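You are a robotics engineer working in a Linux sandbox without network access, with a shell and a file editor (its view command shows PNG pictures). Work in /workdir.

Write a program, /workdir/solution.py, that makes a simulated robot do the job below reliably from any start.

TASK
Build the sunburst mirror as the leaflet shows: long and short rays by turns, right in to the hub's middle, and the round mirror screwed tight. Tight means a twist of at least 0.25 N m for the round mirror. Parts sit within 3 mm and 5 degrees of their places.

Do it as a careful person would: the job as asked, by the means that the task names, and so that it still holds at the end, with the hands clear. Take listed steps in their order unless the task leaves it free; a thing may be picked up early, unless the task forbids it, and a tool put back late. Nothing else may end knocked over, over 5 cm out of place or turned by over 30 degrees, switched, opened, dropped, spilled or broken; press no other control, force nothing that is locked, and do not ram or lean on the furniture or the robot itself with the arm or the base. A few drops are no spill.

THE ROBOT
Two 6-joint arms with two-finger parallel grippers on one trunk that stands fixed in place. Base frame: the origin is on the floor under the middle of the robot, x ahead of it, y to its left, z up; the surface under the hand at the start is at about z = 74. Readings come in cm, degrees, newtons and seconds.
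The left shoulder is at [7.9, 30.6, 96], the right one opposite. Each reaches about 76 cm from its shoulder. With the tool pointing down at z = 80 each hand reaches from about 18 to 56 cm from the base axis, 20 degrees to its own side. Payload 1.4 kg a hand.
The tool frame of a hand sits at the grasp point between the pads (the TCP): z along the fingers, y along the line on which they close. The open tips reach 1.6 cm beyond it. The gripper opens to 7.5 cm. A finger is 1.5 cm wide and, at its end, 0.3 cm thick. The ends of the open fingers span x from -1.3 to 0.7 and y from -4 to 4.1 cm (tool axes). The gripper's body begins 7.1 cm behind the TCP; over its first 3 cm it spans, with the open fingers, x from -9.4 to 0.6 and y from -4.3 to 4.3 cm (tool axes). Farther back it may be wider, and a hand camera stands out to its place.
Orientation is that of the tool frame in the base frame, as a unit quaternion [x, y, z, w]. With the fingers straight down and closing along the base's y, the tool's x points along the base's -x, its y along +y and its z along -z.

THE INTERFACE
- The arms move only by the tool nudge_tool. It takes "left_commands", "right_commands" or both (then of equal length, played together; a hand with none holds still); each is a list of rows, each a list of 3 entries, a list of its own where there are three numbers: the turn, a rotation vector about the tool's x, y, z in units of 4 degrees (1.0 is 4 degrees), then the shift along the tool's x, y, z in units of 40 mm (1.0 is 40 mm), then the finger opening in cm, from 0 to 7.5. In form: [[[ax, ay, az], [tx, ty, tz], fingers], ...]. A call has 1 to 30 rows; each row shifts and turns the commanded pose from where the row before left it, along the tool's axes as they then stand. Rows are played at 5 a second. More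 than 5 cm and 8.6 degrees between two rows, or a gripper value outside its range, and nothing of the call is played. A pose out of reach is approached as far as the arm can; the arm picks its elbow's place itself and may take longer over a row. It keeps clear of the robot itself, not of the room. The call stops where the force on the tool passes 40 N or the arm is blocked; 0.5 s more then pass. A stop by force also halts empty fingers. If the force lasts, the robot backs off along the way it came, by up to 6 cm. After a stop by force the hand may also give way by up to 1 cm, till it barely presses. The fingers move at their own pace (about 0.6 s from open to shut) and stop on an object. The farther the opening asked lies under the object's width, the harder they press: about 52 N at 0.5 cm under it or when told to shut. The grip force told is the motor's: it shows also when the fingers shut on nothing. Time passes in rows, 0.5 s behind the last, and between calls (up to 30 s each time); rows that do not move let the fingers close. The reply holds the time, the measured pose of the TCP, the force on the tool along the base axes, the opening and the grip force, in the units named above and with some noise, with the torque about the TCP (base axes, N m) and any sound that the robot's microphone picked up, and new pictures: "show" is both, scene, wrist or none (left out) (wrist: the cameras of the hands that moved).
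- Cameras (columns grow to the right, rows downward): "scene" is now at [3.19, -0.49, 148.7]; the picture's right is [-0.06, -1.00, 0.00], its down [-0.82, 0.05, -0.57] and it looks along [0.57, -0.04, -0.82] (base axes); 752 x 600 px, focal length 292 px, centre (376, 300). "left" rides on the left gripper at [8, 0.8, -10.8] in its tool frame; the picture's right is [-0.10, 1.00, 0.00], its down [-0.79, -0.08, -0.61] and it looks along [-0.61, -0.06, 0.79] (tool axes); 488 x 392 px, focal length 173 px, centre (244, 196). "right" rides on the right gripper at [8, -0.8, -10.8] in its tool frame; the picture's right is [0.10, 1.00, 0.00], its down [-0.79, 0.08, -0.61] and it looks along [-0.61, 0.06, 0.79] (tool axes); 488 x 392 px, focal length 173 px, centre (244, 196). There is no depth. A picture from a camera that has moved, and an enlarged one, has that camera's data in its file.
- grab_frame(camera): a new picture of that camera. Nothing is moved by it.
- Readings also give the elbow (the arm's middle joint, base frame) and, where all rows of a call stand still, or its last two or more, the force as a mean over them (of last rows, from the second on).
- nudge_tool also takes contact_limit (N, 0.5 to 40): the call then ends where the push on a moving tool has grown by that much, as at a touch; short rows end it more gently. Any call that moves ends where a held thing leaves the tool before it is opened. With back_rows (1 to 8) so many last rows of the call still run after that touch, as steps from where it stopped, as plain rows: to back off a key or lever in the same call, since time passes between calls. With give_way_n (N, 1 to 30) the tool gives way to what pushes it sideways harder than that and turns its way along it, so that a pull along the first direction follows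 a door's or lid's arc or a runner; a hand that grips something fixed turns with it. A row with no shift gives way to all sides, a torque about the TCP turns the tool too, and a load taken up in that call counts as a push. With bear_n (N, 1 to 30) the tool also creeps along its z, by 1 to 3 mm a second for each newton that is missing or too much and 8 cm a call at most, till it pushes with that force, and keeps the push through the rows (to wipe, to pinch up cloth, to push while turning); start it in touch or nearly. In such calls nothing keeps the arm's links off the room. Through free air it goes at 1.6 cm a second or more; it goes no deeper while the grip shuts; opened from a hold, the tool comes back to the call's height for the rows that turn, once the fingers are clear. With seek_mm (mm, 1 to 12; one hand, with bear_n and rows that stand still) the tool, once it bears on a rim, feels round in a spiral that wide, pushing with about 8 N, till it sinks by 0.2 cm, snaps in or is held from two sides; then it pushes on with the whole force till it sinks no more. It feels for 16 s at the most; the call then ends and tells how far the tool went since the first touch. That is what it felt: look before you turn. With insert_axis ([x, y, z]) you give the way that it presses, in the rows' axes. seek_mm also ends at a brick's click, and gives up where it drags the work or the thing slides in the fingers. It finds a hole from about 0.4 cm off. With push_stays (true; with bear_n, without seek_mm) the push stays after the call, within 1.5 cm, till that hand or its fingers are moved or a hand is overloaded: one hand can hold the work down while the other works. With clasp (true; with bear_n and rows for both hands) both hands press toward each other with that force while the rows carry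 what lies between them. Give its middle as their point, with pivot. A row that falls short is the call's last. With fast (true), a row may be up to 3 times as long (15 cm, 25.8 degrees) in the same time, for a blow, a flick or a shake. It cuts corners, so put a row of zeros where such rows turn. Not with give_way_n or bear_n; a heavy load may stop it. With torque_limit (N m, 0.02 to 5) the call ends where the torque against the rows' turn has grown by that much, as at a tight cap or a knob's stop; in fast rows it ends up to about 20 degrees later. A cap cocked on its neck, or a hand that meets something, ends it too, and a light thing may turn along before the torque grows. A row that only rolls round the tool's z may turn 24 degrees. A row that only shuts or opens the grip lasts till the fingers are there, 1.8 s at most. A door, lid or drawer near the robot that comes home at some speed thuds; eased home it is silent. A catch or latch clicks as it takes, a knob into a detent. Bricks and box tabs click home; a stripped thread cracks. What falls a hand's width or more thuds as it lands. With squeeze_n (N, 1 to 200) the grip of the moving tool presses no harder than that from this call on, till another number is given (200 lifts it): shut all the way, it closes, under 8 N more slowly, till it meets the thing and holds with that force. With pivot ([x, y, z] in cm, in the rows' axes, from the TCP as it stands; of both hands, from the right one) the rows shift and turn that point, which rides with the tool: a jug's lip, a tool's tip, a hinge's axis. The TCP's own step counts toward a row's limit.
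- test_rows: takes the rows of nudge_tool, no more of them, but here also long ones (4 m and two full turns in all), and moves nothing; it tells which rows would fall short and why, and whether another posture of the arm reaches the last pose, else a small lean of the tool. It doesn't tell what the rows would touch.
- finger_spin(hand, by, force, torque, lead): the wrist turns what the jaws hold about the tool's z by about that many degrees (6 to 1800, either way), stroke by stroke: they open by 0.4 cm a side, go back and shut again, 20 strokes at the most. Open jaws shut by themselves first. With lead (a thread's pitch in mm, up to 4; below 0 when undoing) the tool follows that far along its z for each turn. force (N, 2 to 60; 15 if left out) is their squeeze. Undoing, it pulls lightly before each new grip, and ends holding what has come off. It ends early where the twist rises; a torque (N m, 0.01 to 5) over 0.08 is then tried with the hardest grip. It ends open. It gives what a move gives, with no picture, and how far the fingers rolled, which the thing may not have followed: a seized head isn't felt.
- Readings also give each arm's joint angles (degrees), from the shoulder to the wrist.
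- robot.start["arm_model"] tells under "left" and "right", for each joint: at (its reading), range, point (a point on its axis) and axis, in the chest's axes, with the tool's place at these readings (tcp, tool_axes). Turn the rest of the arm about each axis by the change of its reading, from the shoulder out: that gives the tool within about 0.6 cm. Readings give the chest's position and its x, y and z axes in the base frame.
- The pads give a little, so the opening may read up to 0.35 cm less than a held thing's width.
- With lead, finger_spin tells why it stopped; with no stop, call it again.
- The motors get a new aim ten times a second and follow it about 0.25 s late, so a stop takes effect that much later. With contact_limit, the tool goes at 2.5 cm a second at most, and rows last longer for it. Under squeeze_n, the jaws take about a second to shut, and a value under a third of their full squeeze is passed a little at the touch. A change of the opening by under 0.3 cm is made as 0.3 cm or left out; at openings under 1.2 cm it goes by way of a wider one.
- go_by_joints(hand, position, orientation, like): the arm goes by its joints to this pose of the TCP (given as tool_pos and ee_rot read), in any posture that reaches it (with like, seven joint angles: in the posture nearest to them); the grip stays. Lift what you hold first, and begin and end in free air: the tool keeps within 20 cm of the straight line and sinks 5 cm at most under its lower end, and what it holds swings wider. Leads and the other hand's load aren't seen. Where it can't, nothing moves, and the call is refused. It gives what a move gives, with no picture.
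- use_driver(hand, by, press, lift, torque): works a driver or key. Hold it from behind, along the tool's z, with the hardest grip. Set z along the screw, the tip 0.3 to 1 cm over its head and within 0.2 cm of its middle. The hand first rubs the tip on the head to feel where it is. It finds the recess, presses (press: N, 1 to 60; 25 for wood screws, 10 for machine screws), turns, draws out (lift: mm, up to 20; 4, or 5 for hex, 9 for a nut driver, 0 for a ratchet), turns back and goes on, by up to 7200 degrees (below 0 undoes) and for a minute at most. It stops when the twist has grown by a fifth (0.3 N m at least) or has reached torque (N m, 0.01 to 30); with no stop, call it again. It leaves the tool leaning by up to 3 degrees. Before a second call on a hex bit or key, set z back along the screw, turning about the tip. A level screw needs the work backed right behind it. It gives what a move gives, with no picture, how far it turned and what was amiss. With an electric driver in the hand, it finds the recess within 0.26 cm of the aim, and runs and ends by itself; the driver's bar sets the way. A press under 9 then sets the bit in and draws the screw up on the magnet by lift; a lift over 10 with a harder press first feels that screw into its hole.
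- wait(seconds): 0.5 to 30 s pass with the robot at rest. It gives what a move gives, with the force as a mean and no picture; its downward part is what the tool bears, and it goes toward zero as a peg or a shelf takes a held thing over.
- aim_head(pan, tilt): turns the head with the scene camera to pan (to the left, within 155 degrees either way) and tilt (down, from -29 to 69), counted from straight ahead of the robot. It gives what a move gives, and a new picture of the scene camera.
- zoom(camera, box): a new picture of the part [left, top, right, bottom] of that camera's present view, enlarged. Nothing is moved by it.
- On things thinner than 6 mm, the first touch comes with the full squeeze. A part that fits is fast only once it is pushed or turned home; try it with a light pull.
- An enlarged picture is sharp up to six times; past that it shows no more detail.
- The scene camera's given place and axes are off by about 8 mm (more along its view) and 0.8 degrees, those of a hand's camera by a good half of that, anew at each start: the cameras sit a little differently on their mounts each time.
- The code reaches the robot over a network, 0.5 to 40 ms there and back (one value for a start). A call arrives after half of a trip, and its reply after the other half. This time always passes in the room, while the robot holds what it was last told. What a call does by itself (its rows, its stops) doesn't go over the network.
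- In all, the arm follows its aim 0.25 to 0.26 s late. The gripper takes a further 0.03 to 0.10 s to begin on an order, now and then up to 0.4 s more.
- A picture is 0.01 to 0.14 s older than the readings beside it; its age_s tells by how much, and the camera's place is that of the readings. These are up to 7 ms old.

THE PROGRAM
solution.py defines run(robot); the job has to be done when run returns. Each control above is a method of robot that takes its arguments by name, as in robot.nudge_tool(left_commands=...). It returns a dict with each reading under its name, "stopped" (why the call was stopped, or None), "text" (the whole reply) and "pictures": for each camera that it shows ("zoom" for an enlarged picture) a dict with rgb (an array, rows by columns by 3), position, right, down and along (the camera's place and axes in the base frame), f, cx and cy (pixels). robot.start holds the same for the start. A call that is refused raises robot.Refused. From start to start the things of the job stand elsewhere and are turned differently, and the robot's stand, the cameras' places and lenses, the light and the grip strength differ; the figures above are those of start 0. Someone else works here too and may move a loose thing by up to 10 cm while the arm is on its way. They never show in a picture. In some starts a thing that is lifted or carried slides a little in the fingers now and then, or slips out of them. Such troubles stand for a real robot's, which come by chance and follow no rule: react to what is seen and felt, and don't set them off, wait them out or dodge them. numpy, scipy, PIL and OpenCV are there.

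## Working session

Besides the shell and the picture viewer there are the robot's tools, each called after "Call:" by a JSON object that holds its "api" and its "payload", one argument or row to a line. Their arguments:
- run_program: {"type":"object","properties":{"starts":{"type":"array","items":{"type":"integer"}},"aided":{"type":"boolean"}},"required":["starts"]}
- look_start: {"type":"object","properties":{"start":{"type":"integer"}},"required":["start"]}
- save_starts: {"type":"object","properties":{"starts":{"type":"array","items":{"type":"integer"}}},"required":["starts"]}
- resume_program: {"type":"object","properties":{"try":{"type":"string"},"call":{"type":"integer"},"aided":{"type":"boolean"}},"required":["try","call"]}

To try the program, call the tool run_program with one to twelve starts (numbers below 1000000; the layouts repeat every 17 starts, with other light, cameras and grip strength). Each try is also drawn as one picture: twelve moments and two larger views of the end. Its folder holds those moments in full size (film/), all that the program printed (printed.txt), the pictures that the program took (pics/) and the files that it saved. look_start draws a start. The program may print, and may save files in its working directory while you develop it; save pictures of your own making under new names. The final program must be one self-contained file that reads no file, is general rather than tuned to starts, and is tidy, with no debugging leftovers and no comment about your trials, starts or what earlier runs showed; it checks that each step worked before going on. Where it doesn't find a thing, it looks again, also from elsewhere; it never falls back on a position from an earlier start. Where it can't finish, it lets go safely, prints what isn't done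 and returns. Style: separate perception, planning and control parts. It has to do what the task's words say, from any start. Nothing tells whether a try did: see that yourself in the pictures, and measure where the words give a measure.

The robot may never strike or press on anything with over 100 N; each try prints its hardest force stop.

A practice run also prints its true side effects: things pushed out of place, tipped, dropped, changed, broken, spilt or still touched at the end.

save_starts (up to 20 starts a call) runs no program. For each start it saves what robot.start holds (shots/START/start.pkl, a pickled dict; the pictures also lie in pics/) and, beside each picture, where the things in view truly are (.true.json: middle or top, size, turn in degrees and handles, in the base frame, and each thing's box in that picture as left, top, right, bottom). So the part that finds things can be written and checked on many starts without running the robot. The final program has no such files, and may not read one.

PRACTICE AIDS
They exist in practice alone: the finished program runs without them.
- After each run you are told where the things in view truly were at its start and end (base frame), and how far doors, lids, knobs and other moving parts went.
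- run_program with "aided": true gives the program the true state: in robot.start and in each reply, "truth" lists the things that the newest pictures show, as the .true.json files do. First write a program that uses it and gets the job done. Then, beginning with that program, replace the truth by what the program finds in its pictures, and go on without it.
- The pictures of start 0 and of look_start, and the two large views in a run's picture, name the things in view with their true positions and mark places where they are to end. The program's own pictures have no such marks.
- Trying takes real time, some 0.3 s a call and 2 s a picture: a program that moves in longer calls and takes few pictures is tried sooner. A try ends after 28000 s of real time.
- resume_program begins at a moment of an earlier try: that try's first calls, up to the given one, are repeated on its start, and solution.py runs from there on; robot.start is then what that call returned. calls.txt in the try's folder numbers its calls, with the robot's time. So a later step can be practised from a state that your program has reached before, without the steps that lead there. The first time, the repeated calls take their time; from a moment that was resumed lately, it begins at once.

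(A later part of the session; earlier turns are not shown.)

```bash
cd /workdir/dev; cat p3b_calib.py p3c_plan.py
```

```text
# ---------------------------------------------------------------------------
# Perception: where the arms and cameras truly are
# ---------------------------------------------------------------------------


class Calibration:
    """The errors of arms and cameras, found from pictures of the hub and the fingertips.

    The unknowns are joint offsets and base pose of each arm, the mount of each
    camera, and place and turn of the hub for each spell in which it lay still.
    """

    OFFSETS = {"left": slice(0, 6), "right": slice(6, 12)}
    BASES = {"left": slice(12, 18), "right": slice(18, 24)}
    MOUNTS = {"left": slice(24, 30), "right": slice(30, 36), "scene": slice(36, 42)}
    DOUBT = np.r_[[2.0] * 12, ([0.4] * 3 + [0.7] * 3) * 2, [0.35] * 12, 0.5, 0.5, 0.8, [0.5] * 3]

    def __init__(self, told):
        self.told = told
        self.values = np.zeros(len(self.DOUBT))
        self.spells = 0
        self.sightings = []
        self.tips = {}

    def offsets(self, side):
        return self.values[self.OFFSETS[side]]

    def base(self, side):
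        root = shift(*arm_root(side))
        return root @ from_twist(self.values[self.BASES[side]]) @ inverse(root)

    def tool(self, side, joints):
        """The true pose of the tool at these joint readings."""
        return self.base(side) @ tool_pose(side, joints + self.offsets(side))

    def joints(self, side, pose):
        """The joint readings at which the tool truly has this pose."""
        return arm_joints(side, inverse(self.base(side)) @ pose) - self.offsets(side)

    def mount(self, camera):
        return self.told[camera] @ from_twist(self.values[self.MOUNTS[camera]])

    def camera(self, camera, joints=None):
        return self.mount(camera) if camera == "scene" else self.tool(camera, joints) @ self.mount(camera)

    def hub(self, spell=-1):
        x, y, yaw = self.values[len(self.DOUBT):].reshape(-1, 3)[spell]
        return shift(x, y, TABLE) @ turn(z=yaw)

    def begin_spell(self, hub):
        self.values = np.r_[self.values, hub[:2, 3], yaw_of(hub)]
        self.spells += 1

    def drop_spell(self):
        self.values = self.values[:-3]
        self.spells -= 1
        self.sightings = [sighting for sighting in self.sightings if sighting[-1] < self.spells]

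    def add(self, camera, joints, view, fit):
        noise = np.hypot(fit.spread, [0.06, 0.06, 0.06, 0.2, 0.2, 0.2])
        self.sightings.append((camera, joints, inverse(view.pose) @ fit.pose, noise, self.spells - 1))

    def misfits(self, values):
        trial = copy.copy(self)
        trial.values = values
        rows = [values[:len(self.DOUBT)] / self.DOUBT]
        for camera, joints, seen, noise, spell in self.sightings:
            hub = trial.hub(spell)
            rows.append(twist(inverse(same_slots(trial.camera(camera, joints) @ seen, hub)) @ hub) / noise)
        for side, (sights, opening) in self.tips.items():
            tips = (FINGER_TIP + [0, opening / 2, 0]) * [[1, -1, 1], [1, 1, 1]]
            rows.append(np.ravel(unit(carry(inverse(trial.mount(side)), tips)) - sights) / 0.002)
        return np.concatenate(rows)

    def solve(self):
        for _ in range(2):
            error, slope = slopes(self.misfits, self.values)
            step = np.zeros(len(self.values))
            trust = np.ones(len(error))
            for _ in range(6):
                step = np.linalg.lstsq(slope * trust[:, None], -error * trust, rcond=None)[0]
                trust = 1.0 / np.sqrt(1.0 + ((error + slope @ step) / 3.0) ** 2)
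                trust[:len(self.DOUBT)] = 1.0
            self.values = self.values + step


# ---------------------------------------------------------------------------
# Planning: room on the table, grasps and the order of the work
# ---------------------------------------------------------------------------

LEANS = (0.0, 8.0, 15.0, 21.0, 26.0, 31.0, -10.0, -20.0)
FAR_LEANS = LEANS + (38.0, 45.0, -30.0, -40.0)
MIRROR_LEANS = (15.0, 22.0, 29.0)
SUN_RADIUS = BOSS_RADIUS + RAY_LENGTH["long"]
STUD_GRIP = np.array([0.1, 0.0, FINGER_END - 1.0])
GRIP_ALONG = {"long": (4.8, 4.8), "short": (4.3, 4.7)}
DISC_GRIPS = {"plate": (3.2, 1.05), "mirror": (7.4, 5.7)}
NEVER = 1000.0


def hand_points(opening):
    """Points on the fingers, the palm and the camera, in the tool's frame."""
    finger = np.concatenate([low + share * (high - low) for low, high in zip(FINGER, FINGER[1:])
                             for share in (0.0, 0.25, 0.5, 0.75)])
    finger = finger + [0.0, opening / 2 + 0.05, 0.0]
    palm = [[x, y, -7.1] for x in np.linspace(-9.4, 0.6, 6) for y in np.linspace(-4.5, 4.5, 5)]
    rails = [[x, y, z] for x in (-9.0, -4.5, 0.0) for y in (-6.0, 6.0) for z in (-9.5, -16.0)]
    camera = [[x, y, z] for x, z in ((6.4, -9.4), (8.1, -10.7), (9.8, -12.0), (8.0, -15.0)) for y in (-3.0, 0.0, 3.0)]
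    return np.concatenate([finger, finger * [1, -1, 1], palm, rails, camera])


def hand_sweep(opening, width):
    """Points that the hand passes as it comes in with this opening and shuts to this width."""
    return np.concatenate([hand_points(width)] + [hand_points(opening) - [0.0, 0.0, back] for back in (0.0, 1.2, 2.4)])


def ray_hold(kind, reverse, lean, depth=0.5):
    """The tool's pose in the frame of a held ray. Unless reversed, the camera faces the blunt end."""
    return (shift(GRIP_ALONG[kind][reverse], 0.0, -depth) @ turn(z=180.0 * reverse) @ DOWN
            @ turn(y=-lean) @ shift(*-PINCH))


def plate_hold(sense, lean):
    """The tool's pose in the frame of the plate, with one finger inside its rim."""
    return shift(6.1, 0.0, 0.6) @ turn(z=90.0 * sense) @ DOWN @ turn(y=-lean) @ shift(*-PINCH + [0.5, 0.0, 0.0])


def mirror_hold(lean):
    """The tool's pose in the frame of the mirror. A lean keeps the wrist still while the hand turns."""
    return shift(z=0.92) @ DOWN @ turn(y=-lean) @ shift(-0.12, 0.0, -1.05)


def posture(side, point, local, pitch, tilt, roll):
    """The tool's pose with these wrist angles that brings its local point to the given point."""
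    swing = bearing(point - arm_root(side))
    for _ in range(6):
        axes = turn(z=swing) @ turn(y=pitch - 90.0) @ turn(z=tilt) @ turn(x=roll) @ HAND
        axes[:3, 3] = 0.0
        pose = shift(*point) @ axes @ inverse(shift(*local))
        swing = bearing(place_of(pose @ HAND_BACK) - arm_root(side))
    return pose


def raised(joints, rise, farthest=60.0):
    """The joints with the wrist so much higher, and drawn in as far as that takes."""
    polar = to_polar(joints)
    polar[1:3] = min(polar[1], farthest), polar[2] + rise
    while rise > 0 and polar[1] > 20.0 and from_polar(polar)[2] < JOINT_LOW[2]:
        polar[1] -= 0.25
    return from_polar(polar)


class Grasp:
    """A way to take a part: the arm, its style of hold, the tool's pose in the part's frame."""

    def __init__(self, side, style, hold, cost, opening, sway=0.0, yaw=0.0):
        self.side, self.style, self.hold, self.cost, self.opening = side, style, hold, cost, opening
        self.sway, self.yaw = sway, yaw

    def pose(self, part):
        rest = upright(part.pose) if part.kind in RAYS else part.pose
        return rest @ turn(z=self.yaw) @ turn(x=self.sway) @ self.hold


class Planner:
    """Chooses grasps, places and ways that the arms can reach and that leave the hands room."""

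    def __init__(self, calibration, bench):
        self.calibration, self.bench = calibration, bench
        self.spot = None
        self.tried = []

    def relief(self, without=(), margin=0.0):
        return Relief(self.bench.ground, [p for p in self.bench.parts() if p not in without], margin)

    def strain(self, side, pose):
        room = joint_room(self.calibration.joints(side, pose))
        return NEVER if room < 2.0 else 0.2 * max(0.0, 12.0 - room)

    def route(self, side, start, goal, body, without=()):
        """The lowest way between two postures on which the body's points stay well clear."""
        relief = self.relief(without, 1.5)
        lowest = [carry(self.calibration.tool(side, joints), body)[:, 2].min() for joints in (start, goal)]
        for farthest in (60.0, 45.0, 35.0):
            for level in np.arange(min(lowest), max(*lowest, TABLE + 12.0) + 1.0):
                ends = [raised(joints, max(0.0, level - low), farthest) for joints, low in zip((start, goal), lowest)]
                middle = swing_path(side, *ends, 3.3)
                if all(relief.clearance(carry(self.calibration.tool(side, j), body)) > 1.5 for j in middle):
                    return swing_path(side, start, ends[0], 2.2) + middle + swing_path(side, ends[1], goal, 2.2)
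        return None

    def viewpoint(self, side, target, body, roll, distance=19.0, tilt=0.0, steepest=180.0):
        """The most upright pose from which the hand's camera sees the target beyond the fingers."""
        local = place_of(self.calibration.mount(side)) + distance * unit([-0.15, 0.0, 1.0])
        relief = self.relief(margin=1.0)
        for pitch in np.arange(steepest, 115.0, -5.0):
            pose = posture(side, target, local, pitch, tilt, roll)
            if self.strain(side, pose) < NEVER and relief.clearance(carry(pose, body)) > 1.5:
                return pose
        return None

    def in_zone(self, points, spot, margin=0.0):
        """Whether any point lies where the rays will be or on the hub's way to this spot."""
        way = np.linspace(place_of(self.bench.hub.pose), spot, 10)
        gaps = np.linalg.norm(points[:, None, :2] - way[:, :2], axis=2) - margin
        return gaps[:, -1].min() < SUN_RADIUS + 0.6 or gaps.min() < (SUN_RADIUS if self.bench.filled else HUB_RADIUS) + 0.6

    def in_the_way(self, spot):
        return [part for part in self.bench.loose if self.in_zone(carry(part.pose, part.model.hull), spot)]

    def choose_spot(self):
        """Sets where the hub is to lie, with room for the rays and near both arms; True if it must move."""
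        bench, here = self.bench, place_of(self.bench.hub.pose)
        edge, things = (cv2.distanceTransform(cells.astype(np.uint8), cv2.DIST_L2, 0) * CELL
                        for cells in (bench.table | (bench.ground > TABLE), bench.ground <= TABLE))
        room = np.minimum(edge - SUN_RADIUS + BALL, things - SUN_RADIUS)

        def far(place):
            return max(45.0, *(flat_distance(place, arm_root(side)) for side in SIDES))

        def cost(place):
            crowded = 6.0 * max(0.0, 1.5 - lookup(room, place)) + 0.7 * len(self.in_the_way(place))
            return far(place) + crowded + 0.05 * flat_distance(place, here)

        places = [np.array([x, y, TABLE]) for x in np.arange(34.0, 56.0, 0.5) for y in np.arange(-14.0, 14.0, 0.5)]
        enough = min(1.5, max(lookup(room, place) for place in places)) - 0.5
        best = min((place for place in places if lookup(room, place) >= enough), key=cost)
        if bench.filled:
            stays = far(here) < 56.0 and (lookup(room, here) > -0.3 or not bench.lacking("long"))
        else:
            stays = far(here) < max(far(best), 48.0) + 1.2 and lookup(room, here) > enough - 0.4
        note("spot", here, lookup(room, here), far(here), best, lookup(room, best), far(best), stays)  #dbg
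        self.spot = here if stays else best
        return not stays

    def drag(self):
        """The arm and the first and last pose of its tool that draw the hub by its stud to the spot."""
        hub, relief, hand, best = self.bench.hub, self.relief([self.bench.hub], 0.5), hand_points(3.0), (NEVER, None)
        move = shift(*(self.spot - place_of(hub.pose)) * [1, 1, 0])
        for side, roll, pitch in itertools.product(SIDES, range(-100, 101, 10), range(180, 125, -5)):
            first = posture(side, carry(hub.pose, [0.0, 0.0, STUD_TOP]), STUD_GRIP, pitch, 0.0, roll)
            cost = (180 - pitch) * (1.0 + abs(sind(roll))) / 5.0
            for pose in (first, move @ first, shift(z=3.5) @ first) if cost < best[0] else ():
                cost += self.strain(side, pose) + NEVER * (relief.clearance(carry(pose, hand)) < 0.0)
            best = min(best, (cost, (side, first, move @ first)), key=lambda option: option[0])
        return best[1]

    @staticmethod
    def styles(part, leans=LEANS):
        near = [side for side in SIDES if flat_distance(place_of(part.pose), arm_root(side)) < 80.0]
        return list(itertools.product(near, (False, True), leans))

    def crowding(self, without):
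        """A measure of how much a hand that comes in along its fingers and shuts would touch."""
        cores, plain, roomy = (self.relief(without, margin) for margin in (-0.5, 0.0, 0.5))

        def measure(tool, sweep):
            points = carry(tool, sweep)
            if cores.clearance(points) < -0.3 or roomy.clearance(points[sweep[:, 2] < -4.0]) < 0.0:
                return NEVER
            return 0.8 * plain.overlap(points) + 0.15 * roomy.overlap(points)

        return measure

    def ray_grasps(self, ray, styles, most_sway):
        """The best grasp in each style that can take the ray where it lies."""
        pose, grasps = upright(ray.pose), []
        if self.relief([ray], -0.25).clearance(ray.core) < -1.0:
            return grasps
        crowding, sweeps = self.crowding([ray]), {opening: hand_sweep(opening, 1.2) for opening in (3.6, 2.6, 2.1)}
        sways = [0.0] + [s * a for a in np.arange(7.0, most_sway + 0.1, 7.0) for s in (1, -1)]
        for style in styles:
            side, reverse, lean = style
            best = Grasp(side, None, None, NEVER, None)
            again = sum(1.0 + 2.0 * (other[:2] == style[:2]) + 2.0 * (other == style) for other in ray.tried)
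            for sway, depth in itertools.product(sways, (0.5, 0.2, -0.1)):
                skew = abs(wrap(roll_of(ray.pose) - sway, 90.0))
                cost = again + 1.5 * reverse + (lean / 18.0) ** 2 + (sway / 10.0) ** 2 + 8.0 * (0.5 - depth) ** 2 + max(0.0, skew - 27.0)
                if cost < best.cost:
                    hold = ray_hold(ray.kind, reverse, lean, depth)
                    tool = pose @ turn(x=sway) @ hold
                    cost += self.strain(side, tool)
                    for opening, sweep in sweeps.items():
                        total = cost + (3.6 - opening) ** 2
                        total += crowding(tool, sweep) if total < best.cost else 0.0
                        if total < best.cost:
                            best = Grasp(side, style, hold, total, opening, sway)
            if best.cost < NEVER:
                grasps.append(best)
        return grasps

    def grasp_again(self, part, grasp):
        """The grasp of the same style that suits the part's new pose; None if there is none."""
        if part.kind not in RAYS:
            return grasp
        return next(iter(self.ray_grasps(part, [grasp.style], max(21.0, abs(grasp.sway) + 7.0))), None)

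    def easiest_grasp(self, parts):
        """The part and the grasp that are best for just moving one of these parts; None if none can be taken."""
        options = [(part, grasp) for part in parts for grasp in (
            self.ray_grasps(part, self.styles(part, FAR_LEANS), 42.0) if part.kind in RAYS else self.disc_grasps(part))]
        return min(options, key=lambda option: option[1].cost, default=None)

    def slot_costs(self, kind, slots, styles, without):
        """For each style and slot, how hard it is to put a ray in."""
        relief, hand, costs = self.relief(without), hand_points(2.4), {}
        around = self.relief([self.bench.hub, *without], 0.5)
        for slot in slots:
            pose = self.bench.hub.pose @ slot_pose(slot)
            free = around.clearance(carry(pose @ shift(0.3, 0.0, 0.3), RAYS[kind].hull[8:])) > 0.0
            for style in styles:
                tool = pose @ shift(0.4, 0.0, 0.2) @ ray_hold(kind, *style[1:])
                cost = self.strain(style[0], shift(z=1.5) @ tool) + 4.0 * self.tried.count((style, slot))
                clear = free and cost < NEVER and relief.clearance(carry(tool, hand)) > 0.0
                costs[style, slot] = cost if clear else NEVER
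        return costs

    def next_ray(self, kind, most_sway=21.0):
        """The ray to put in next, with its grasp and slot; None if none can go in as it lies."""
        rays = self.bench.loose_of(kind)
        grasps = [self.ray_grasps(ray, self.styles(ray), most_sway) for ray in rays]
        styles = {grasp.style for found in grasps for grasp in found}
        best = (math.inf, None)
        for slots in self.bench.slot_choices(kind) if styles else ():
            costs = self.slot_costs(kind, slots, styles, rays)
            options = [[min(((g.cost + costs[g.style, slot], g) for g in found), key=lambda o: o[0], default=(NEVER, None))
                        for slot in slots] for found in grasps]
            table = np.array([[min(cost, NEVER) for cost, _ in row] for row in options])
            rows, columns = linear_sum_assignment(table)
            pairs = [(r, c) for r, c in zip(rows, columns) if table[r, c] < NEVER]
            for r, c in sorted(pairs, key=lambda pair: self.urgency(rays[pair[0]]) + table[pair]):
                grasp, total = options[r][c][1], table[rows, columns].sum()
                if total < best[0] and min(self.slot_costs(kind, [slots[c]], [grasp.style], [rays[r]]).values()) < NEVER:
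                    best = (total, (rays[r], grasp, slots[c]))
        return best[1]

    def resting_place(self, side, load):
        """The poses of tool and part that lay the held part on free ground where it is easy to take again."""
        bench, relief, hand = self.bench, self.relief(margin=2.0), hand_points(7.4 if load.kind == "mirror" else 2.6)
        free = widened(bench.table, -2.0) & (relief.heights < np.minimum(grown(bench.floor, -1.5), MAT_TOP) + 0.1)
        held, again, rolls = load.pose, [inverse(load.pose)], (0.0,)
        if load.kind in RAYS:
            held = held @ turn(x=90.0 * round(roll_of(DOWN @ held) / -90.0))
            again = [ray_hold(load.kind, *style) for style in ((False, 0.0), (False, 26.0), (True, 0.0))]
            rolls = (0.0, 15.0, -15.0)
        best = (NEVER, None)
        for reach, swing, yaw in itertools.product(range(22, 52, 3), range(-80, 81, 6), range(0, 360, 30)):
            place = arm_root(side) + reach * heading(swing)
            if not lookup(free, place):
                continue
            pose = shift(*place[:2], lookup(bench.floor, place)) @ turn(z=yaw)
            pose = lying(load.kind, place, yaw, bench.floor) if load.kind in RAYS else pose
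            hull = carry(pose, load.model.hull)
            if lookup(free, hull).all() and not self.in_zone(hull, self.spot, 2.0):
                later = sum(min(self.strain(side, pose @ hold), 6.0) for hold in again) + abs(reach - 36.0) / 10.0
                later += flat_distance(place, self.spot) / 30.0
                for roll in rolls if later < best[0] else ():
                    tool = shift(z=0.3) @ pose @ turn(x=roll) @ inverse(held)
                    cost = later + self.strain(side, tool) + (roll / 15.0) ** 2 + (tilt_of(tool) / 25.0) ** 2
                    if cost < best[0] and relief.clearance(carry(tool, hand)) > -0.15:
                        best = (cost, (tool, pose))
        return best[1]

    def best_yaw(self, side, pose, hold, sweep, without=()):
        """The cost and the yaw, about the axis of a round part at this pose, that suit the hold best."""
        relief, options = self.relief(without, 0.5), []
        for yaw in range(0, 360, 10):
            tool = pose @ turn(z=yaw) @ hold
            joints, points = self.calibration.joints(side, tool), carry(tool, sweep)
            cost = self.strain(side, tool) + self.strain(side, shift(z=2.0) @ tool) + to_polar(joints)[1] / 20.0 + abs(joints[5]) / 100.0
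            options.append((cost + relief.overlap(points) + NEVER * (relief.clearance(points[sweep[:, 2] < -4.0]) < 0.0), yaw))
        return min(options)

    def disc_grasps(self, part, goal=None):
        """The grasps, best first, that can take the plate or the mirror and bring it to the goal."""
        opening, width = DISC_GRIPS[part.kind]
        sweep, grasps = hand_sweep(opening, width), []
        if part.kind == "plate":
            holds = {(sense, lean): plate_hold(sense, lean) for sense in (1, -1) for lean in (0.0, 12.0, 24.0)}
        else:
            holds = {(1, lean): mirror_hold(lean) for lean in MIRROR_LEANS}
        for side, (style, hold) in itertools.product(SIDES, holds.items()):
            cost, yaw = self.best_yaw(side, part.pose, hold, sweep, [part])
            if cost < NEVER and goal is not None:
                cost += self.best_yaw(side, goal, hold, hand_points(width), [part])[0]
            cost += (style[1] / 10.0) ** 2 + 3.0 * part.tried.count((side, *style))
            grasps.append(Grasp(side, (side, *style), hold, cost, opening, yaw=yaw))
        return sorted((grasp for grasp in grasps if grasp.cost < NEVER), key=lambda grasp: grasp.cost)

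    def stroke(self, side, centre, holds):
        """Which of the holds gives the mirror the widest turn, with its first and last yaw."""
        ahead, options = bearing(centre - arm_root(side)), []
        for hold, half in itertools.product(holds, range(95, 10, -5)):
            tools = [shift(*centre) @ turn(z=ahead + share * half) @ hold for share in (-1.0, -0.5, 0.0, 0.5, 1.0)]
            if min(joint_room(self.calibration.joints(side, tool)) for tool in tools) > 6.0:
                options.append((half - 2.0 * tilt_of(hold), hold, ahead + half, ahead - half))
        return max(options, key=lambda option: option[0])[1:] if options else None

    def urgency(self, ray):
        """Lower for rays that lie near the hub or on top of others, which go first."""
        middle = carry(ray.pose, ray.model.ball / 2)
        return -20.0 * (flat_distance(middle, place_of(self.bench.hub.pose)) < 21.0) - 10.0 * (middle[2] > TABLE + 2.6)
```

```bash
cd /workdir/dev; cat p5_job.py p5b_look.py p7_main.py x_dbg.py
```

```text
# ---------------------------------------------------------------------------
# Control: moves that all steps share
# ---------------------------------------------------------------------------

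SQUARE_GRIP = 1.2
GRIP_WIDTHS = {"long": (0.8, 1.9), "short": (0.8, 1.9), "plate": (0.6, 1.6), "mirror": (5.2, 6.2)}


class Lost(Exception):
    """A part isn't where it was expected."""


class Hands:
    """Both arms, one at work at a time, and the part that is held, with its pose in the tool's frame."""

    def __init__(self, robot):
        self.link = Link(robot)
        CTX['link'] = self.link  #dbg
        self.calibration = Calibration({
            side: inverse(tool_pose(side, read_joints(side, robot.start))) @ camera_pose(robot.start["pictures"][side])
            for side in SIDES})
        self.arms = {side: Arm(self.link, side, self.calibration) for side in SIDES}
        self.bench = Bench()
        self.planner = Planner(self.calibration, self.bench)
        self.active, self.load = None, None

    @staticmethod
    def rest(side):
        return arm_joints(side, shift(14.0, 57.0 * SIDES[side], 100.0) @ turn(z=75.0 * SIDES[side]) @ DOWN)

    def park(self, arm):
        if np.abs(arm.joints - self.rest(arm.side)).max() > 5.0:
            self.go(arm, self.rest(arm.side))

    def take_arm(self, side):
        for other in self.arms.values():
            if other.side != side:
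                self.park(other)
        self.active = self.arms[side]
        return self.active

    def clear(self):
        """Lays down or lets go what is held, and takes both hands out of the way."""
        arm = self.active
        if self.load and arm.width > GRIP_WIDTHS[self.load.kind][0]:
            arm.glide(shift(z=2.5) @ arm.pose, 1.0)
            self.lay_down(arm)
        elif arm and arm.opening == 0.0:
            self.release(arm)
        for arm in self.arms.values():
            self.park(arm)

    def body(self, arm):
        """Points on the hand and on what it holds."""
        held = [carry(self.load.pose, self.load.model.hull)] if self.load else []
        return np.concatenate([hand_points(max(arm.opening, arm.width))] + held)

    def go(self, arm, joints):
        path = self.planner.route(arm.side, arm.joints, joints, self.body(arm))
        if path is None:
            raise Blocked("no free way")
        arm.follow(path)

    def travel(self, arm, pose):
        joints = arm.solve(pose)
        if joint_room(joints) < -8.0:
            raise Blocked("out of reach")
        self.go(arm, joints)

    def face(self, arm, target, roll, distances=(18.0, 22.0, 27.0)):
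        """Brings the hand's camera over the target, with about this roll of the wrist."""
        roll = float(np.clip(roll, -100.0, 100.0))
        for distance, share in itertools.product(distances, (1.0, 0.6, 0.0)):
            pose = self.planner.viewpoint(arm.side, target, self.body(arm), roll * share, distance)
            if pose is not None:
                return self.travel(arm, pose)
        raise Blocked("no place to look from")

    def hover(self, arm, part, grasp):
        """Goes over the part and finds it with the hand's camera; gives the grasp as it suits then."""
        for _ in range(3):
            arm.opening, above = grasp.opening, grasp.pose(part) @ shift(z=-4.0)
            self.travel(arm, above)
            fit = (locate_ray if part.kind in RAYS else locate_disc)(arm.look(outline_points(part, 1.8)), part)
            note(part.kind, place_of(part.pose), grasp.style, grasp.sway, grasp.yaw, grasp.opening, grasp.cost, twist(inverse(part.pose) @ fit.pose), fit.support, fit.count)  #dbg
            part.exact = fit.support > 0.55 and fit.count >= 25
            if not part.exact:
                raise Lost(f"a {NAMES[part.kind]} isn't where it was seen")
            part.pose = fit.pose
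            grasp = self.planner.grasp_again(part, grasp)
            if grasp is None:
                raise Blocked(f"a {NAMES[part.kind]} can't be taken as planned")
            off = twist(inverse(above) @ grasp.pose(part) @ shift(z=-4.0))
            if norm(off[:3]) < 1.3 and norm(off[3:]) < 12.0:
                return grasp
        raise Lost(f"a {NAMES[part.kind]} doesn't stay where it is seen")

    def pick(self, part, grasp):
        arm = self.take_arm(grasp.side)
        part.tried.append(grasp.style)
        grasp = self.hover(arm, part, grasp)
        arm.opening, pose = grasp.opening, grasp.pose(part)
        arm.glide(pose @ shift(z=-2.5), 1.0)
        arm.glide(pose, 1.0)
        arm.settle(pose @ shift(*PINCH), shift(*PINCH), COARSE * (1.0 if part.kind in RAYS else 0.7))
        arm.grip(0.0)
        note("  width", arm.width, twist(inverse(pose) @ arm.pose), grasp.sway, grasp.opening, grasp.cost)  #dbg
        held = inverse(grasp.hold)
        if part.kind in RAYS:
            slid = twist(grasp.hold @ inverse(arm.pose) @ part.pose)[:3] * [1, 0, 1]
            roll = wrap(roll_of(part.pose) - grasp.sway, 90.0) if arm.width > SQUARE_GRIP else 0.0
            held = held @ shift(*slid) @ turn(x=roll)
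        least, most = GRIP_WIDTHS[part.kind]
        part.exact = False
        if not least < arm.width < most:
            raise Lost(f"the fingers missed a {NAMES[part.kind]}")
        self.bench.loose.remove(part)
        self.load = Part(part.kind, held)
        arm.glide(arm.pose @ shift(z=-2.5), 1.0)
        self.check_load(arm)
        return arm

    def check_load(self, arm):
        if arm.width < GRIP_WIDTHS[self.load.kind][0]:
            raise Lost(f"a {NAMES[self.load.kind]} slipped from the fingers")

    def release(self, arm, spare=1.3):
        """Opens the fingers by so much and draws the hand back along them."""
        arm.grip(min(arm.width + spare, 7.4))
        self.load = None
        arm.glide(arm.pose @ shift(z=-3.0), 1.5)

    def lay_down(self, arm):
        """Lays the held part on free ground."""
        kind, place = self.load.kind, self.planner.resting_place(arm.side, self.load)
        if place is None:
            raise Blocked(f"no room to lay a {NAMES[kind]} down")
        tool, pose = place
        note("  lay", kind, twist(pose), tilt_of(tool))  #dbg
        self.travel(arm, shift(z=2.5) @ tool)
        self.check_load(arm)
        arm.glide(tool, 0.8)
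        self.release(arm, 1.5)
        self.bench.loose.append(Part(kind, pose))

    def move_aside(self, parts):
        """Lays one of these parts where it is out of the way and easy to take."""
        choice = self.planner.easiest_grasp(parts)
        if choice is None:
            raise Blocked(f"a {NAMES[parts[0].kind]} lies where it can't be taken")
        self.lay_down(self.pick(*choice))


# ---------------------------------------------------------------------------
# Control: looking over the table
# ---------------------------------------------------------------------------

TILES = [np.array([[x, middle + y, MAP_LEVEL] for x in (16.0, 78.0) for y in (-21.0, 21.0)]) for middle in (42.0, 0.0, -42.0)]
CALIBRATION_VIEWS = ((165.0, 0.0, 0.0, 25.0), (175.0, 0.0, -100.0, 19.0), (180.0, 15.0, -55.0, 22.0), (180.0, 0.0, 0.0, 17.0),
                     (180.0, -15.0, 55.0, 22.0), (175.0, 0.0, 100.0, 19.0), (160.0, -12.0, 75.0, 20.0), (160.0, 12.0, -75.0, 20.0))


class Lookout:
    """Brings the bench and the calibration up to date."""

    def __init__(self, hands):
        self.hands, self.bench, self.calibration = hands, hands.bench, hands.calibration
        self.calibrated_at = {}

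    def aim_head(self):
        picture = self.hands.link.call("aim_head", pan=0.0, tilt=58.0)["pictures"]["scene"]
        self.calibration.told["scene"] = camera_pose(picture)

    def view(self, points=None):
        """A new picture of the head's camera, enlarged round the points."""
        link, pose = self.hands.link, self.calibration.camera("scene")
        picture = link.picture("scene", None if points is None else link.box_round("scene", pose, points))
        keep_view(None, View(picture, pose), picture)  #dbg
        return View(picture, pose)

    def find_hub(self, survey, plates):
        """A close view of the hub and the hub's pose in it; it may lie under the plate."""
        bench = self.bench
        last = bench.hub.pose if bench.hub else shift(z=TABLE)
        facing = turn(z=yaw_of(last))
        if plates and bench.filled and flat_distance(place_of(plates[0].pose), place_of(last)) < 14.0:
            view = self.view(carry(last, ring(SUN_RADIUS + 1.5, 1.0, 12)))
            fits = [locate_turned_hub(view, shift(*place_of(pose)[:2], TABLE) @ facing, bench.filled, shadows_of(plates))
                    for pose in (plates[0].pose, last)]
            fit = max(fits, key=lambda fit: fit.support)
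            note("  hub under plate", twist(fit.pose), fit.support, fit.count)  #dbg
            if fit.support > 0.6:
                return view, fit.pose
        for place in survey.hub_places():
            view, guess = self.view(place + ring(SUN_RADIUS + 1.5, 1.0, 12)), shift(*place) @ facing
            fit = find_hub(view, guess, 1.5, bench.filled) or find_hub(view, guess, 1.5, {}, 0.45)
            if fit is not None:
                note("  hub", twist(fit.pose), fit.support, fit.count)  #dbg
                return view, fit.pose
        raise Lost("the hub isn't seen")

    def survey(self):
        """Finds the hub, what sits right on it, the loose parts and the ground."""
        bench = self.bench
        survey = Survey([self.view()] + [self.view(tile) for tile in TILES])
        plates = survey.find_discs("plate", [], Relief(survey.floor, bench.built()[:1 + len(bench.filled)]).heights)
        view, hub = self.find_hub(survey, plates)
        plate = find_stacked(view, hub, "plate")
        mirror = find_stacked(view, hub, "mirror") if plate else []
        bench.hub = Part("hub", shift(*view.on_level(view.project(place_of(hub)), TABLE)) @ turn(z=yaw_of(hub)))
        kinds = {slot: survey.kind_at(hub @ slot_pose(slot)) for slot in range(SLOTS)}
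        bench.filled = {slot: kind for slot, kind in kinds.items() if kind and sits_right(view, hub, slot, kind, plate)}
        earlier, complete = bench.loose, mirror or len(bench.filled) == SLOTS
        bench.stacked, bench.loose = (plate + mirror, []) if complete else ([], plate)
        survey.find_loose(bench)
        survey.map_floor(bench.parts())
        bench.table, bench.floor, bench.ground = survey.table, survey.floor, survey.ground(bench.parts())
        if not mirror:
            self.search(survey)
        for part in bench.loose:
            part.recall(earlier)
        note("SURVEY", len(bench.filled), [p.kind for p in bench.stacked], {k: len(bench.loose_of(k)) for k in COUNTS}); audit(bench)  #dbg

    def search(self, survey):
        """Looks with the hands' cameras if no part of the kind that comes next has been seen."""
        bench, hands = self.bench, self.hands
        for side, (x, y) in itertools.product(SIDES, ((40.0, 12.0), (58.0, 30.0), (35.0, 50.0))):
            kind = bench.next_kind()
            if kind is None or bench.loose_of(kind):
                return
            arm = hands.take_arm(side)
            hands.face(arm, np.array([x, y * SIDES[side], TABLE]), 0.0, (30.0, 36.0))
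            Survey([arm.look()], survey).find_loose(bench)

    def uncalibrated(self):
        """The arms that haven't looked at the hub near where it lies now."""
        place = place_of(self.bench.hub.pose)
        return [side for side in SIDES if side not in self.calibrated_at or flat_distance(self.calibrated_at[side], place) > 5.0]

    def sight_hub(self, guess):
        view = self.view(carry(guess, ring(HUB_RADIUS + 3.0, 1.0, 12)))
        return view, find_hub(view, guess, 2.0, self.bench.filled)

    def calibrate(self, side):
        """Finds the errors of an arm and its camera by looking at the hub from several postures."""
        hands, calibration, bench = self.hands, self.calibration, self.bench
        first_view, first = self.sight_hub(bench.hub.pose)
        if first is None:
            raise Lost("the hub isn't seen")
        arm, known = hands.take_arm(side), len(calibration.sightings)
        calibration.begin_spell(on_table(first.pose))
        calibration.add("scene", None, first_view, first)
        calibration.solve()
        self.circle_hub(arm)
        hands.park(arm)
        last_view, last = self.sight_hub(calibration.hub())
        if last is None or norm(twist(inverse(first.pose) @ first_view.pose @ inverse(last_view.pose) @ last.pose)[:2]) > 0.4:
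            calibration.drop_spell()
            calibration.solve()
            raise Lost("the hub was moved")
        if len(calibration.sightings) < known + 4:
            raise Lost("the hub isn't seen from the hand")
        note("offsets", side, calibration.offsets(side), calibration.values[calibration.BASES[side]], calibration.values[calibration.MOUNTS[side]], calibration.values[calibration.MOUNTS["scene"]], "hub", twist(calibration.hub()), "rms", calibration.misfits(calibration.values).std())  #dbg
        bench.hub.pose = calibration.hub()
        self.calibrated_at[side] = place_of(bench.hub.pose)

    def circle_hub(self, arm):
        hands, calibration, views, radius = self.hands, self.calibration, [], 4.0
        size = View(hands.link.lenses[arm.side], np.eye(4)).size
        arm.opening = 7.5
        for steepest, tilt, roll, distance in CALIBRATION_VIEWS:
            pose = hands.planner.viewpoint(arm.side, place_of(calibration.hub()), hands.body(arm), roll, distance, tilt, steepest)
            if pose is None:
                continue
            hands.travel(arm, pose)
            views.append(arm.look(box=(np.tile(size, 2) * [0.25, 0.025, 0.75, 0.525]).tolist()))
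            fit = find_hub(views[-1], calibration.hub(), radius, self.bench.filled)
            note("  cal", arm.side, tilt_of(pose), fit and (twist(inverse(calibration.hub()) @ fit.pose), round(fit.support, 2), fit.count))  #dbg
            if fit is not None:
                calibration.add(arm.side, arm.joints, views[-1], fit)
                calibration.solve()
                radius = 2.0
        tips = find_fingertips(views, views[0].pose @ inverse(calibration.mount(arm.side)), arm.width) if len(views) > 3 else None
        note("  tips", tips is not None)  #dbg
        if tips is not None:
            calibration.tips[arm.side] = tips, arm.width
            calibration.solve()


# ---------------------------------------------------------------------------
# The job
# ---------------------------------------------------------------------------

MOST_ROUNDS = 45


class Job:
    """Works in rounds: clear the hands, look over the table, then do the step that is due."""

    def __init__(self, robot):
        self.hands = Hands(robot)
        self.bench, self.planner = self.hands.bench, self.hands.planner
        self.lookout = Lookout(self.hands)

    def run(self):
        if self.bench.hub is None:  #dbg
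            self.begin()  #dbg
        for _ in range(MOST_ROUNDS):
            try:
                self.hands.clear()
                checkpoint(self.hands.link.calls, self)  #dbg
                self.lookout.survey()
                if self.bench.tight and not self.bench.lacking("mirror"):
                    break
                self.step()
            except (Lost, Blocked) as trouble:
                print(f"Looking again: {trouble}.")
                note("TROUBLE", trouble)  #dbg
        self.finish()

    def begin(self):
        for side, arm in self.hands.arms.items():
            arm.swing(self.hands.rest(side))
        self.lookout.aim_head()

    def step(self):
        hands, bench, kind = self.hands, self.bench, self.bench.next_kind()
        sides = self.lookout.uncalibrated() if not bench.filled else []
        if sides:
            for side in sides:
                self.lookout.calibrate(side)
            return
        if not bench.lacking("mirror"):
            return MirrorStep(hands).run()
        must_move = self.planner.choose_spot() and kind in RAYS
        in_the_way = [part for part in self.planner.in_the_way(self.planner.spot) if must_move or part.kind != kind]
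        if in_the_way and kind in RAYS:
            hands.move_aside(in_the_way)
        elif must_move:
            HubStep(hands).run()
        elif not bench.loose_of(kind):
            raise Lost(f"a {NAMES[kind]} isn't seen")
        elif kind in RAYS:
            RayStep(hands).run(kind)
        else:
            (PlateStep if kind == "plate" else MirrorStep)(hands).run()

    def finish(self):
        """Leaves the hands empty and clear, and tells what isn't done."""
        try:
            self.hands.clear()
        except (Lost, Blocked) as trouble:
            print(f"The hands couldn't be taken clear: {trouble}.")
        left = [f"{self.bench.lacking(kind)} x {NAMES[kind]}" for kind in COUNTS if self.bench.lacking(kind) > 0]
        if left:
            print("Not done, still to go on the hub:", ", ".join(left))
        elif not self.bench.tight:
            print("Not done: the round mirror isn't tight.")
        else:
            print("Done: the sunburst mirror is built and screwed tight.")
        note("END", left, self.bench.tight); report()  #dbg


def run(robot):
    try:  #dbg
        (restore(robot) or Job(robot)).run()  #dbg
    finally:  #dbg
        keep("log", LOG)  #dbg
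import pickle, base64, zlib
np.set_printoptions(precision=2,suppress=True,linewidth=220)
LOG=[]; TRUTH=[]; NOTES=[]; VIEWS=[]; CTX={}
def note(*a):
    l=CTX.get('link'); NOTES.append((f"[{l.calls} {l.reply['time_s']:.0f}s v{len(VIEWS)-1}] " if l else '')+' '.join(f'{x:.2f}' if isinstance(x,float) else str(x) for x in a))
    open('notes.txt','a').write(NOTES[-1]+'\n')
def keep(name,obj): pickle.dump(obj,open(name+'.pkl','wb'))
def keep_view(arm,view,picture):
    d=dict(f=view.f,cx=picture['cx'],cy=picture['cy'],pose=view.pose,truth=list(TRUTH),jpg=cv2.imencode('.png',view.rgb[...,::-1])[1])
    if arm is not None: d.update(side=arm.side,q=arm.joints,tool=arm.pose,w=arm.width)
    view.rec=d; keep(f'v{len(VIEWS):03d}',d); VIEWS.append(1)
def checkpoint(name,obj):
    l=CTX['link']; r,p=l.robot,l.reply; l.robot=l.reply=None; open(f'cp_{name}.pkl','wb').write(zlib.compress(pickle.dumps(obj))); l.robot,l.reply=r,p; note('checkpoint',name)
import sys, types
__name__='sol'; sys.modules['sol']=types.ModuleType('sol'); sys.modules['sol'].__getattr__=lambda n,g=globals(): g[n] if n in g else (_ for _ in ()).throw(AttributeError(n))
CP=None
def restore(robot):
    if CP is None: return None
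    obj,n=pickle.loads(zlib.decompress(base64.b64decode(CP))),0
    link=obj.hands.link; link.robot=robot; link.reply=robot.start; CTX['link']=link; return obj
def report():
    h=[t for t in TRUTH if 'hub' in t['name']]
    if h:
        h=h[0]; R=[(flat_distance(t['centre'],h['centre'])-RAY_LENGTH[t['name'].split()[0]]/2-BOSS_RADIUS,t['centre'][2],t['tilt'],bearing(np.subtract(t['centre'],h['centre']))) for t in TRUTH if 'ray' in t['name'] and flat_distance(t['centre'],h['centre'])<12]
        note('TRUE hub',h['centre'],h['yaw'],'gaps',' '.join(f'{b:.0f}:{a:.2f}'+(f'/{z}/{t}' if (z,t%90)!=(75.2,0) else '') for a,z,t,b in R))
def audit(bench):
    report()
```

```bash
cd /workdir/dev; cat p6_work.py
```

```text
# ---------------------------------------------------------------------------
# Control: the steps of the job
# ---------------------------------------------------------------------------

SLOT_DEPTH = TOOTH_TOP - SLOT_FLOOR
ENTRY = SLOT_DEPTH - 0.1
SNUG, TIGHT = 0.2, 0.55


class Step:
    def __init__(self, hands):
        self.hands, self.bench, self.planner = hands, hands.bench, hands.planner


class HubStep(Step):
    """Draws the hub by its stud to where the rays have room."""

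    def run(self):
        hub, plan = self.bench.hub, self.planner.drag()
        if plan is None:
            raise Blocked("the hub's stud is out of reach")
        side, first, last = plan
        arm = self.hands.take_arm(side)
        arm.opening = 3.0
        self.hands.travel(arm, shift(z=3.5) @ first)
        fit = locate_hub(arm.look(outline_points(hub, 1.5)), hub.pose, self.bench.filled)
        error = place_of(fit.pose) - place_of(hub.pose)
        note("drag", side, tilt_of(first), error, fit.support, fit.count)  #dbg
        if fit.support < 0.55 or norm(error) > 1.8:
            raise Lost("the hub isn't where it was seen")
        first, last = shift(*error) @ first, shift(z=error[2]) @ last
        arm.glide(first, 1.0)
        arm.settle(first @ shift(*STUD_GRIP), shift(*STUD_GRIP))
        arm.grip(0.0)
        if not 0.35 < arm.width < 1.1:
            raise Lost("the fingers missed the hub's stud")
        lead = np.zeros(3)
        for _ in range(4):
            arm.glide(shift(*lead) @ last, 1.0, STUD_GRIP)
            short = (carry(last, STUD_GRIP) - carry(arm.pose, STUD_GRIP)) * [1, 1, 0]
            note("  short", arm.width, short)  #dbg
            if not 0.3 < norm(short) < 3.0:
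                break
            lead += short
        self.hands.release(arm, 2.2)
        hub.pose = shift(*self.planner.spot) @ turn(z=yaw_of(hub.pose))


class RayStep(Step):
    """Puts the rays of one kind into their slots."""

    def run(self, kind):
        for _ in range(2 * SLOTS):
            rays = self.bench.loose_of(kind)
            if not rays:
                return
            choice = self.planner.next_ray(kind)
            if choice is None:
                self.hands.move_aside(rays)
                continue
            ray, grasp, slot = choice
            note("SLOT", slot, kind, bearing(carry(self.bench.hub.pose @ slot_pose(slot), [1, 0, 0]) - place_of(self.bench.hub.pose)))  #dbg
            arm = self.hands.pick(ray, grasp)
            if arm.width > SQUARE_GRIP:
                self.hands.lay_down(arm)
                continue
            self.planner.tried.append((grasp.style, slot))
            self.insert(arm, slot)
            self.check(arm, slot)

    def sight(self, arm, seat, slot, held, blind):
        """Finds the held ray and the hub in one picture, and gives the hub's pose."""
        load = self.hands.load
        self.hands.check_load(arm)
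        near = carry(seat @ turn(z=slot * SLOT_STEP), ring(7.5 if blind else 6.0, 1.0, 8) + [1.5, 0.0, 0.0])
        view = arm.look(np.concatenate([near, outline_points(Part(load.kind, arm.pose @ held), 0.8)]))
        ray = locate_held_ray(view, load.kind, arm.pose, held)
        hub = (follow_hub if blind else locate_hub)(view, seat, self.bench.filled, shadow_of(load.model, ray.pose))
        note("   held", twist(inverse(held) @ inverse(arm.pose) @ ray.pose), ray.support, ray.count, "hub", twist(inverse(seat) @ hub.pose), hub.support, hub.count)  #dbg
        if hub.support < 0.5 or hub.count < 15 or ray.support < 0.5:
            raise Lost("the hub or the held ray isn't seen")
        load.pose = inverse(arm.pose) @ ray.pose
        return hub.pose

    def insert(self, arm, slot):
        """Lines the ray up over its slot, lowers it short of the middle, then pushes it in."""
        load, hub = self.hands.load, self.bench.hub
        held, seat, blind = load.pose, hub.pose, load.pose[0, 0] > 0

        def goal(gap, rise):
            return seat @ slot_pose(slot) @ shift(gap, 0.0, rise) @ inverse(load.pose)

        if blind:
            self.hands.face(arm, place_of(seat), arm.solve(goal(0.0, 0.0))[5])
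        else:
            self.hands.travel(arm, goal(0.45, SLOT_DEPTH + 1.5))
        seat = self.sight(arm, seat, slot, held, False)
        held, hub.pose = load.pose, on_table(seat)
        if blind:
            self.hands.travel(arm, goal(0.45, SLOT_DEPTH + 1.5))
        for _ in range(12):
            place, end = seat @ slot_pose(slot), carry(load.pose, [1.2, 0.0, 0.0])
            off = twist(inverse(place) @ arm.pose @ load.pose)
            if off[2] < SLOT_DEPTH - 0.35:
                break
            if not arm.reaches(goal(0.5, ENTRY), -1.0) or abs(load.pose[2, 1] * load.pose[2, 2]) > 0.2:
                raise Blocked("a ray has slid too far in the fingers")
            slant = arm.arc(end) @ place[:3, :3]
            slant /= slant[2]
            entry = off[:3] - slant * (off[2] - ENTRY)
            note("     off", off, entry)  #dbg
            if off[2] < ENTRY + 0.6 and abs(entry[1] + 1.3 * sind(off[5])) < 0.08 and abs(off[5]) < 1.5 and 0.25 < entry[0] < 0.8:
                arm.dip(off[2] - 0.15, end)
            else:
                pose = shift(*place[:3, :3] @ slant * 0.3) @ goal(0.5, ENTRY)
                if off[2] > ENTRY + 0.9:
                    arm.glide(shift(z=0.1) @ pose, 0.8)
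                arm.settle(pose @ load.pose @ shift(1.2), load.pose @ shift(1.2), [0.15, 0.04, 0.12, 1.2, 1.0, 0.7])
            seat = self.sight(arm, seat, slot, held, blind)
        else:
            raise Blocked("a ray won't go into its slot")
        for beyond in (0.3, 0.45):
            note("     in", off)  #dbg
            arm.glide(goal(-beyond, 0.1), 0.3)
            off = twist(inverse(seat @ slot_pose(slot)) @ arm.pose @ load.pose)
            if off[0] < 0.22:
                break
        note("     end", off)  #dbg
        self.bench.filled[slot] = load.kind
        self.hands.release(arm, 1.1)

    def check(self, arm, slot):
        """Looks whether the ray sits in its slot."""
        hub, kind = self.bench.hub, self.bench.filled[slot]
        self.hands.face(arm, place_of(hub.pose @ slot_pose(slot)), arm.joints[5])
        view = arm.look(np.concatenate([outline_points(hub, 0.5), outline_points(Part(kind, hub.pose @ slot_pose(slot)), 1.0)]))
        seat = locate_hub(view, hub.pose, self.bench.filled)
        note("   check", twist(inverse(hub.pose) @ seat.pose), seat.support); report()  #dbg
        if seat.support < 0.55 or not sits_right(view, seat.pose, slot, kind):
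            raise Lost("a ray doesn't sit right in its slot")
        hub.pose = on_table(seat.pose)


class DiscStep(Step):
    """What the plate and the mirror share: both go over the stud."""

    def take(self, kind):
        part = self.bench.loose_of(kind)[0]
        grasps = self.planner.disc_grasps(part, self.bench.hub.pose @ shift(z=STUD_TOP))
        if not grasps:
            raise Blocked(f"the {NAMES[kind]} lies where it can't be taken")
        return self.hands.pick(part, grasps[0])

    def sight(self, arm, seat, held, blind):
        """Finds the held part and the hub in one picture, and gives the hub's pose."""
        load = self.hands.load
        self.hands.check_load(arm)
        view = arm.look(np.concatenate([carry(seat, ring(11.0, 1.8, 12)), outline_points(Part(load.kind, arm.pose @ held), 0.8)]))
        disc = locate_held_disc(view, load.model, arm.pose, held)
        covers = [Part(load.kind, disc.pose)] + [Part("plate", seat @ shift(z=PLATE_SEAT))] * len(self.bench.stacked)
        hub = (follow_hub if blind else locate_hub)(view, seat, self.bench.filled, shadows_of(covers))
        note("   held", twist(inverse(held) @ inverse(arm.pose) @ disc.pose), disc.support, disc.count, "hub", twist(inverse(seat) @ hub.pose), hub.support, hub.count)  #dbg
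        if hub.support < 0.5 or hub.count < 15 or disc.support < 0.5:
            raise Lost(f"the hub or the held {NAMES[load.kind]} isn't seen")
        load.pose = inverse(arm.pose) @ disc.pose
        return hub.pose

    def goal(self, seat, yaw, height):
        """The tool's pose that has the held part at this height over the hub."""
        return seat @ shift(z=height) @ turn(z=yaw - yaw_of(seat)) @ inverse(self.hands.load.pose)

    def thread(self, arm, yaw):
        """Lines the held part up over the stud and lowers it till the stud is in its hole."""
        load, seat = self.hands.load, self.bench.hub.pose
        self.hands.travel(arm, self.goal(seat, yaw, STUD_TOP + 1.5))
        seat = self.sight(arm, seat, load.pose, False)
        held = load.pose
        for _ in range(12):
            end = place_of(load.pose)
            off = carry(inverse(seat) @ arm.pose, end) - [0.0, 0.0, STUD_TOP]
            slant = arm.arc(end) @ seat[:3, :3]
            slant /= slant[2]
            entry = off - slant * (off[2] + 0.1)
            note("     off", off, entry, tilt_of(inverse(seat) @ arm.pose @ load.pose))  #dbg
            if off[2] < -0.25:
                return seat
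            if not arm.reaches(self.goal(seat, yaw, STUD_TOP), -1.0):
                raise Blocked(f"the {NAMES[load.kind]} has slid too far in the fingers")
            if off[2] < 0.5 and norm(entry[:2]) < 0.1:
                arm.dip(off[2] + 0.5, end)
            else:
                pose = shift(*seat[:3, :3] @ slant * 0.35) @ self.goal(seat, yaw, STUD_TOP - 0.1)
                if off[2] > 0.9:
                    arm.glide(shift(z=0.1) @ pose, 0.8)
                arm.settle(pose @ load.pose, load.pose, [0.05, 0.05, 0.12, 1.0, 1.0, 3.0])
            seat = self.sight(arm, seat, held, True)
        raise Blocked(f"the {NAMES[load.kind]} won't go over the stud")


class PlateStep(DiscStep):
    """Lays the plate over the stud onto the rays."""

    def run(self):
        arm = self.take("plate")
        top = shift(*carry(self.bench.hub.pose, [0.0, 0.0, STUD_TOP]))
        yaw = self.planner.best_yaw(arm.side, top, inverse(self.hands.load.pose), hand_points(arm.width))[1]
        seat = self.thread(arm, yaw)
        arm.glide(self.goal(seat, yaw, PLATE_SEAT + 0.05), 0.3)
        self.bench.stacked = [Part("plate", on_table(seat) @ shift(z=PLATE_SEAT))]
        self.hands.release(arm, 1.5)


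class MirrorStep(DiscStep):
    """Sets the mirror on the stud and screws it down, pressing so that the hub stays put."""

    def run(self):
        arm = self.take("mirror") if self.bench.lacking("mirror") else self.hands.take_arm("left")
        if self.hands.load:
            self.set_on(arm)
        hold, first, last = self.plan_stroke(arm, [mirror_hold(lean) for lean in MIRROR_LEANS])
        if arm.opening < 7.0 or flat_distance(place_of(arm.pose), place_of(self.bench.hub.pose)) > 3.0:
            arm.opening = 7.4
            self.hands.travel(arm, shift(z=3.0) @ self.axis(first) @ hold)
            self.sight_stack(arm)
            arm.glide(self.axis(first) @ hold, 1.0)
        for _ in range(40):
            self.sight_stack(arm)
            self.clasp(arm, hold, first)
            yaw, torque = self.screw(arm, hold, first, last)
            arm.grip(7.4, squeeze_n=200.0)
            if torque > SNUG and self.sight_stack(arm) > MIRROR_SEAT + 0.25:
                self.unscrew(arm, hold, yaw, first)
            elif torque >= TIGHT or torque > TIGHT - 0.15 and yaw < first - 150.0:
                self.bench.tight = True
                return arm.glide(arm.pose @ shift(z=-3.0), 1.5)
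            else:
                self.wind(arm, hold, yaw, first)
        raise Blocked("the mirror doesn't get tight")

    def plan_stroke(self, arm, holds):
        stroke = self.planner.stroke(arm.side, carry(self.bench.hub.pose, [0.0, 0.0, STUD_TOP]), holds)
        if stroke is None:
            raise Blocked("the hand can't turn over the hub")
        return stroke

    def axis(self, yaw):
        return self.bench.stacked[-1].pose @ turn(z=yaw)

    def set_on(self, arm):
        """Sets the held mirror on the stud, gives it a first turn and lets go."""
        _, first, last = self.plan_stroke(arm, [inverse(self.hands.load.pose)])
        seat = self.thread(arm, first)
        hold, self.hands.load = inverse(self.hands.load.pose), None
        self.bench.stacked.append(Part("mirror", shift(*place_of(seat)[:2], (arm.pose @ inverse(hold))[2, 3])))
        self.wind(arm, hold, first, last, 4.0)
        arm.grip(7.4)
        self.wind(arm, hold, last, first)

    def sight_stack(self, arm):
        """Finds the mirror and the hub, and gives how high the mirror stands on the hub."""
        hub, (plate, mirror) = self.bench.hub, self.bench.stacked
        view = arm.look(carry(mirror.pose, ring(11.0, 0.0, 12)))
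        disc = locate_disc(view, mirror)
        guess = shift(*place_of(disc.pose)[:2], TABLE) @ turn(z=yaw_of(hub.pose))
        covers = [Part("mirror", disc.pose), Part("plate", guess @ shift(z=PLATE_SEAT))]
        seat = locate_turned_hub(view, guess, self.bench.filled, shadows_of(covers))
        off = twist(inverse(seat.pose) @ disc.pose)
        note("   see", off[:5], disc.support, "hub", twist(seat.pose), seat.support)  #dbg
        if disc.support < 0.55 or seat.support < 0.55 or norm(off[:2]) > 0.45:
            raise Lost("the mirror isn't on the stud")
        mirror.pose, hub.pose = shift(*place_of(disc.pose)), on_table(seat.pose)
        plate.pose = hub.pose @ shift(z=PLATE_SEAT)
        return off[2]

    def wind(self, arm, hold, start, end, press=0.0):
        """Turns the hand about the mirror's axis, pressing down with so many newtons."""
        shares = eased(math.ceil(abs(end - start) / 7.5) + 1)
        arm.follow([arm.solve(self.axis(start + share * (end - start)) @ hold) for share in shares], press)

    def clasp(self, arm, hold, yaw):
        arm.settle(self.axis(yaw), inverse(hold), [0.09, 0.09, 0.15, 1.5, 1.5, 3.0], 5)
        arm.grip(0.0, squeeze_n=40.0)
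        if arm.width < GRIP_WIDTHS["mirror"][0]:
            raise Lost("the fingers missed the mirror")

    def screw(self, arm, hold, yaw, last):
        """Turns the clasped mirror on to the last yaw or till it is tight; gives the yaw and the torque reached."""
        torque, trace = 0.0, []
        while yaw > last + 1.0 and torque < TIGHT:
            step, press = (5.0, 16.0) if torque > SNUG else (16.0, 8.0)
            start, yaw = yaw, max(yaw - step, last)
            self.wind(arm, hold, start, yaw, press)
            torque = abs(arm.torque)
            trace.append(arm.torque)  #dbg
        note("  stroke", np.array(trace), self.hands.link.reply[arm.side + "_force"], twist(inverse(self.axis(yaw) @ hold) @ arm.pose))  #dbg
        return yaw, torque

    def unscrew(self, arm, hold, yaw, first):
        """Frees a mirror that jams before it is down."""
        self.clasp(arm, hold, yaw)
        self.wind(arm, hold, yaw, first, 4.0)
        arm.grip(7.4, squeeze_n=200.0)
```

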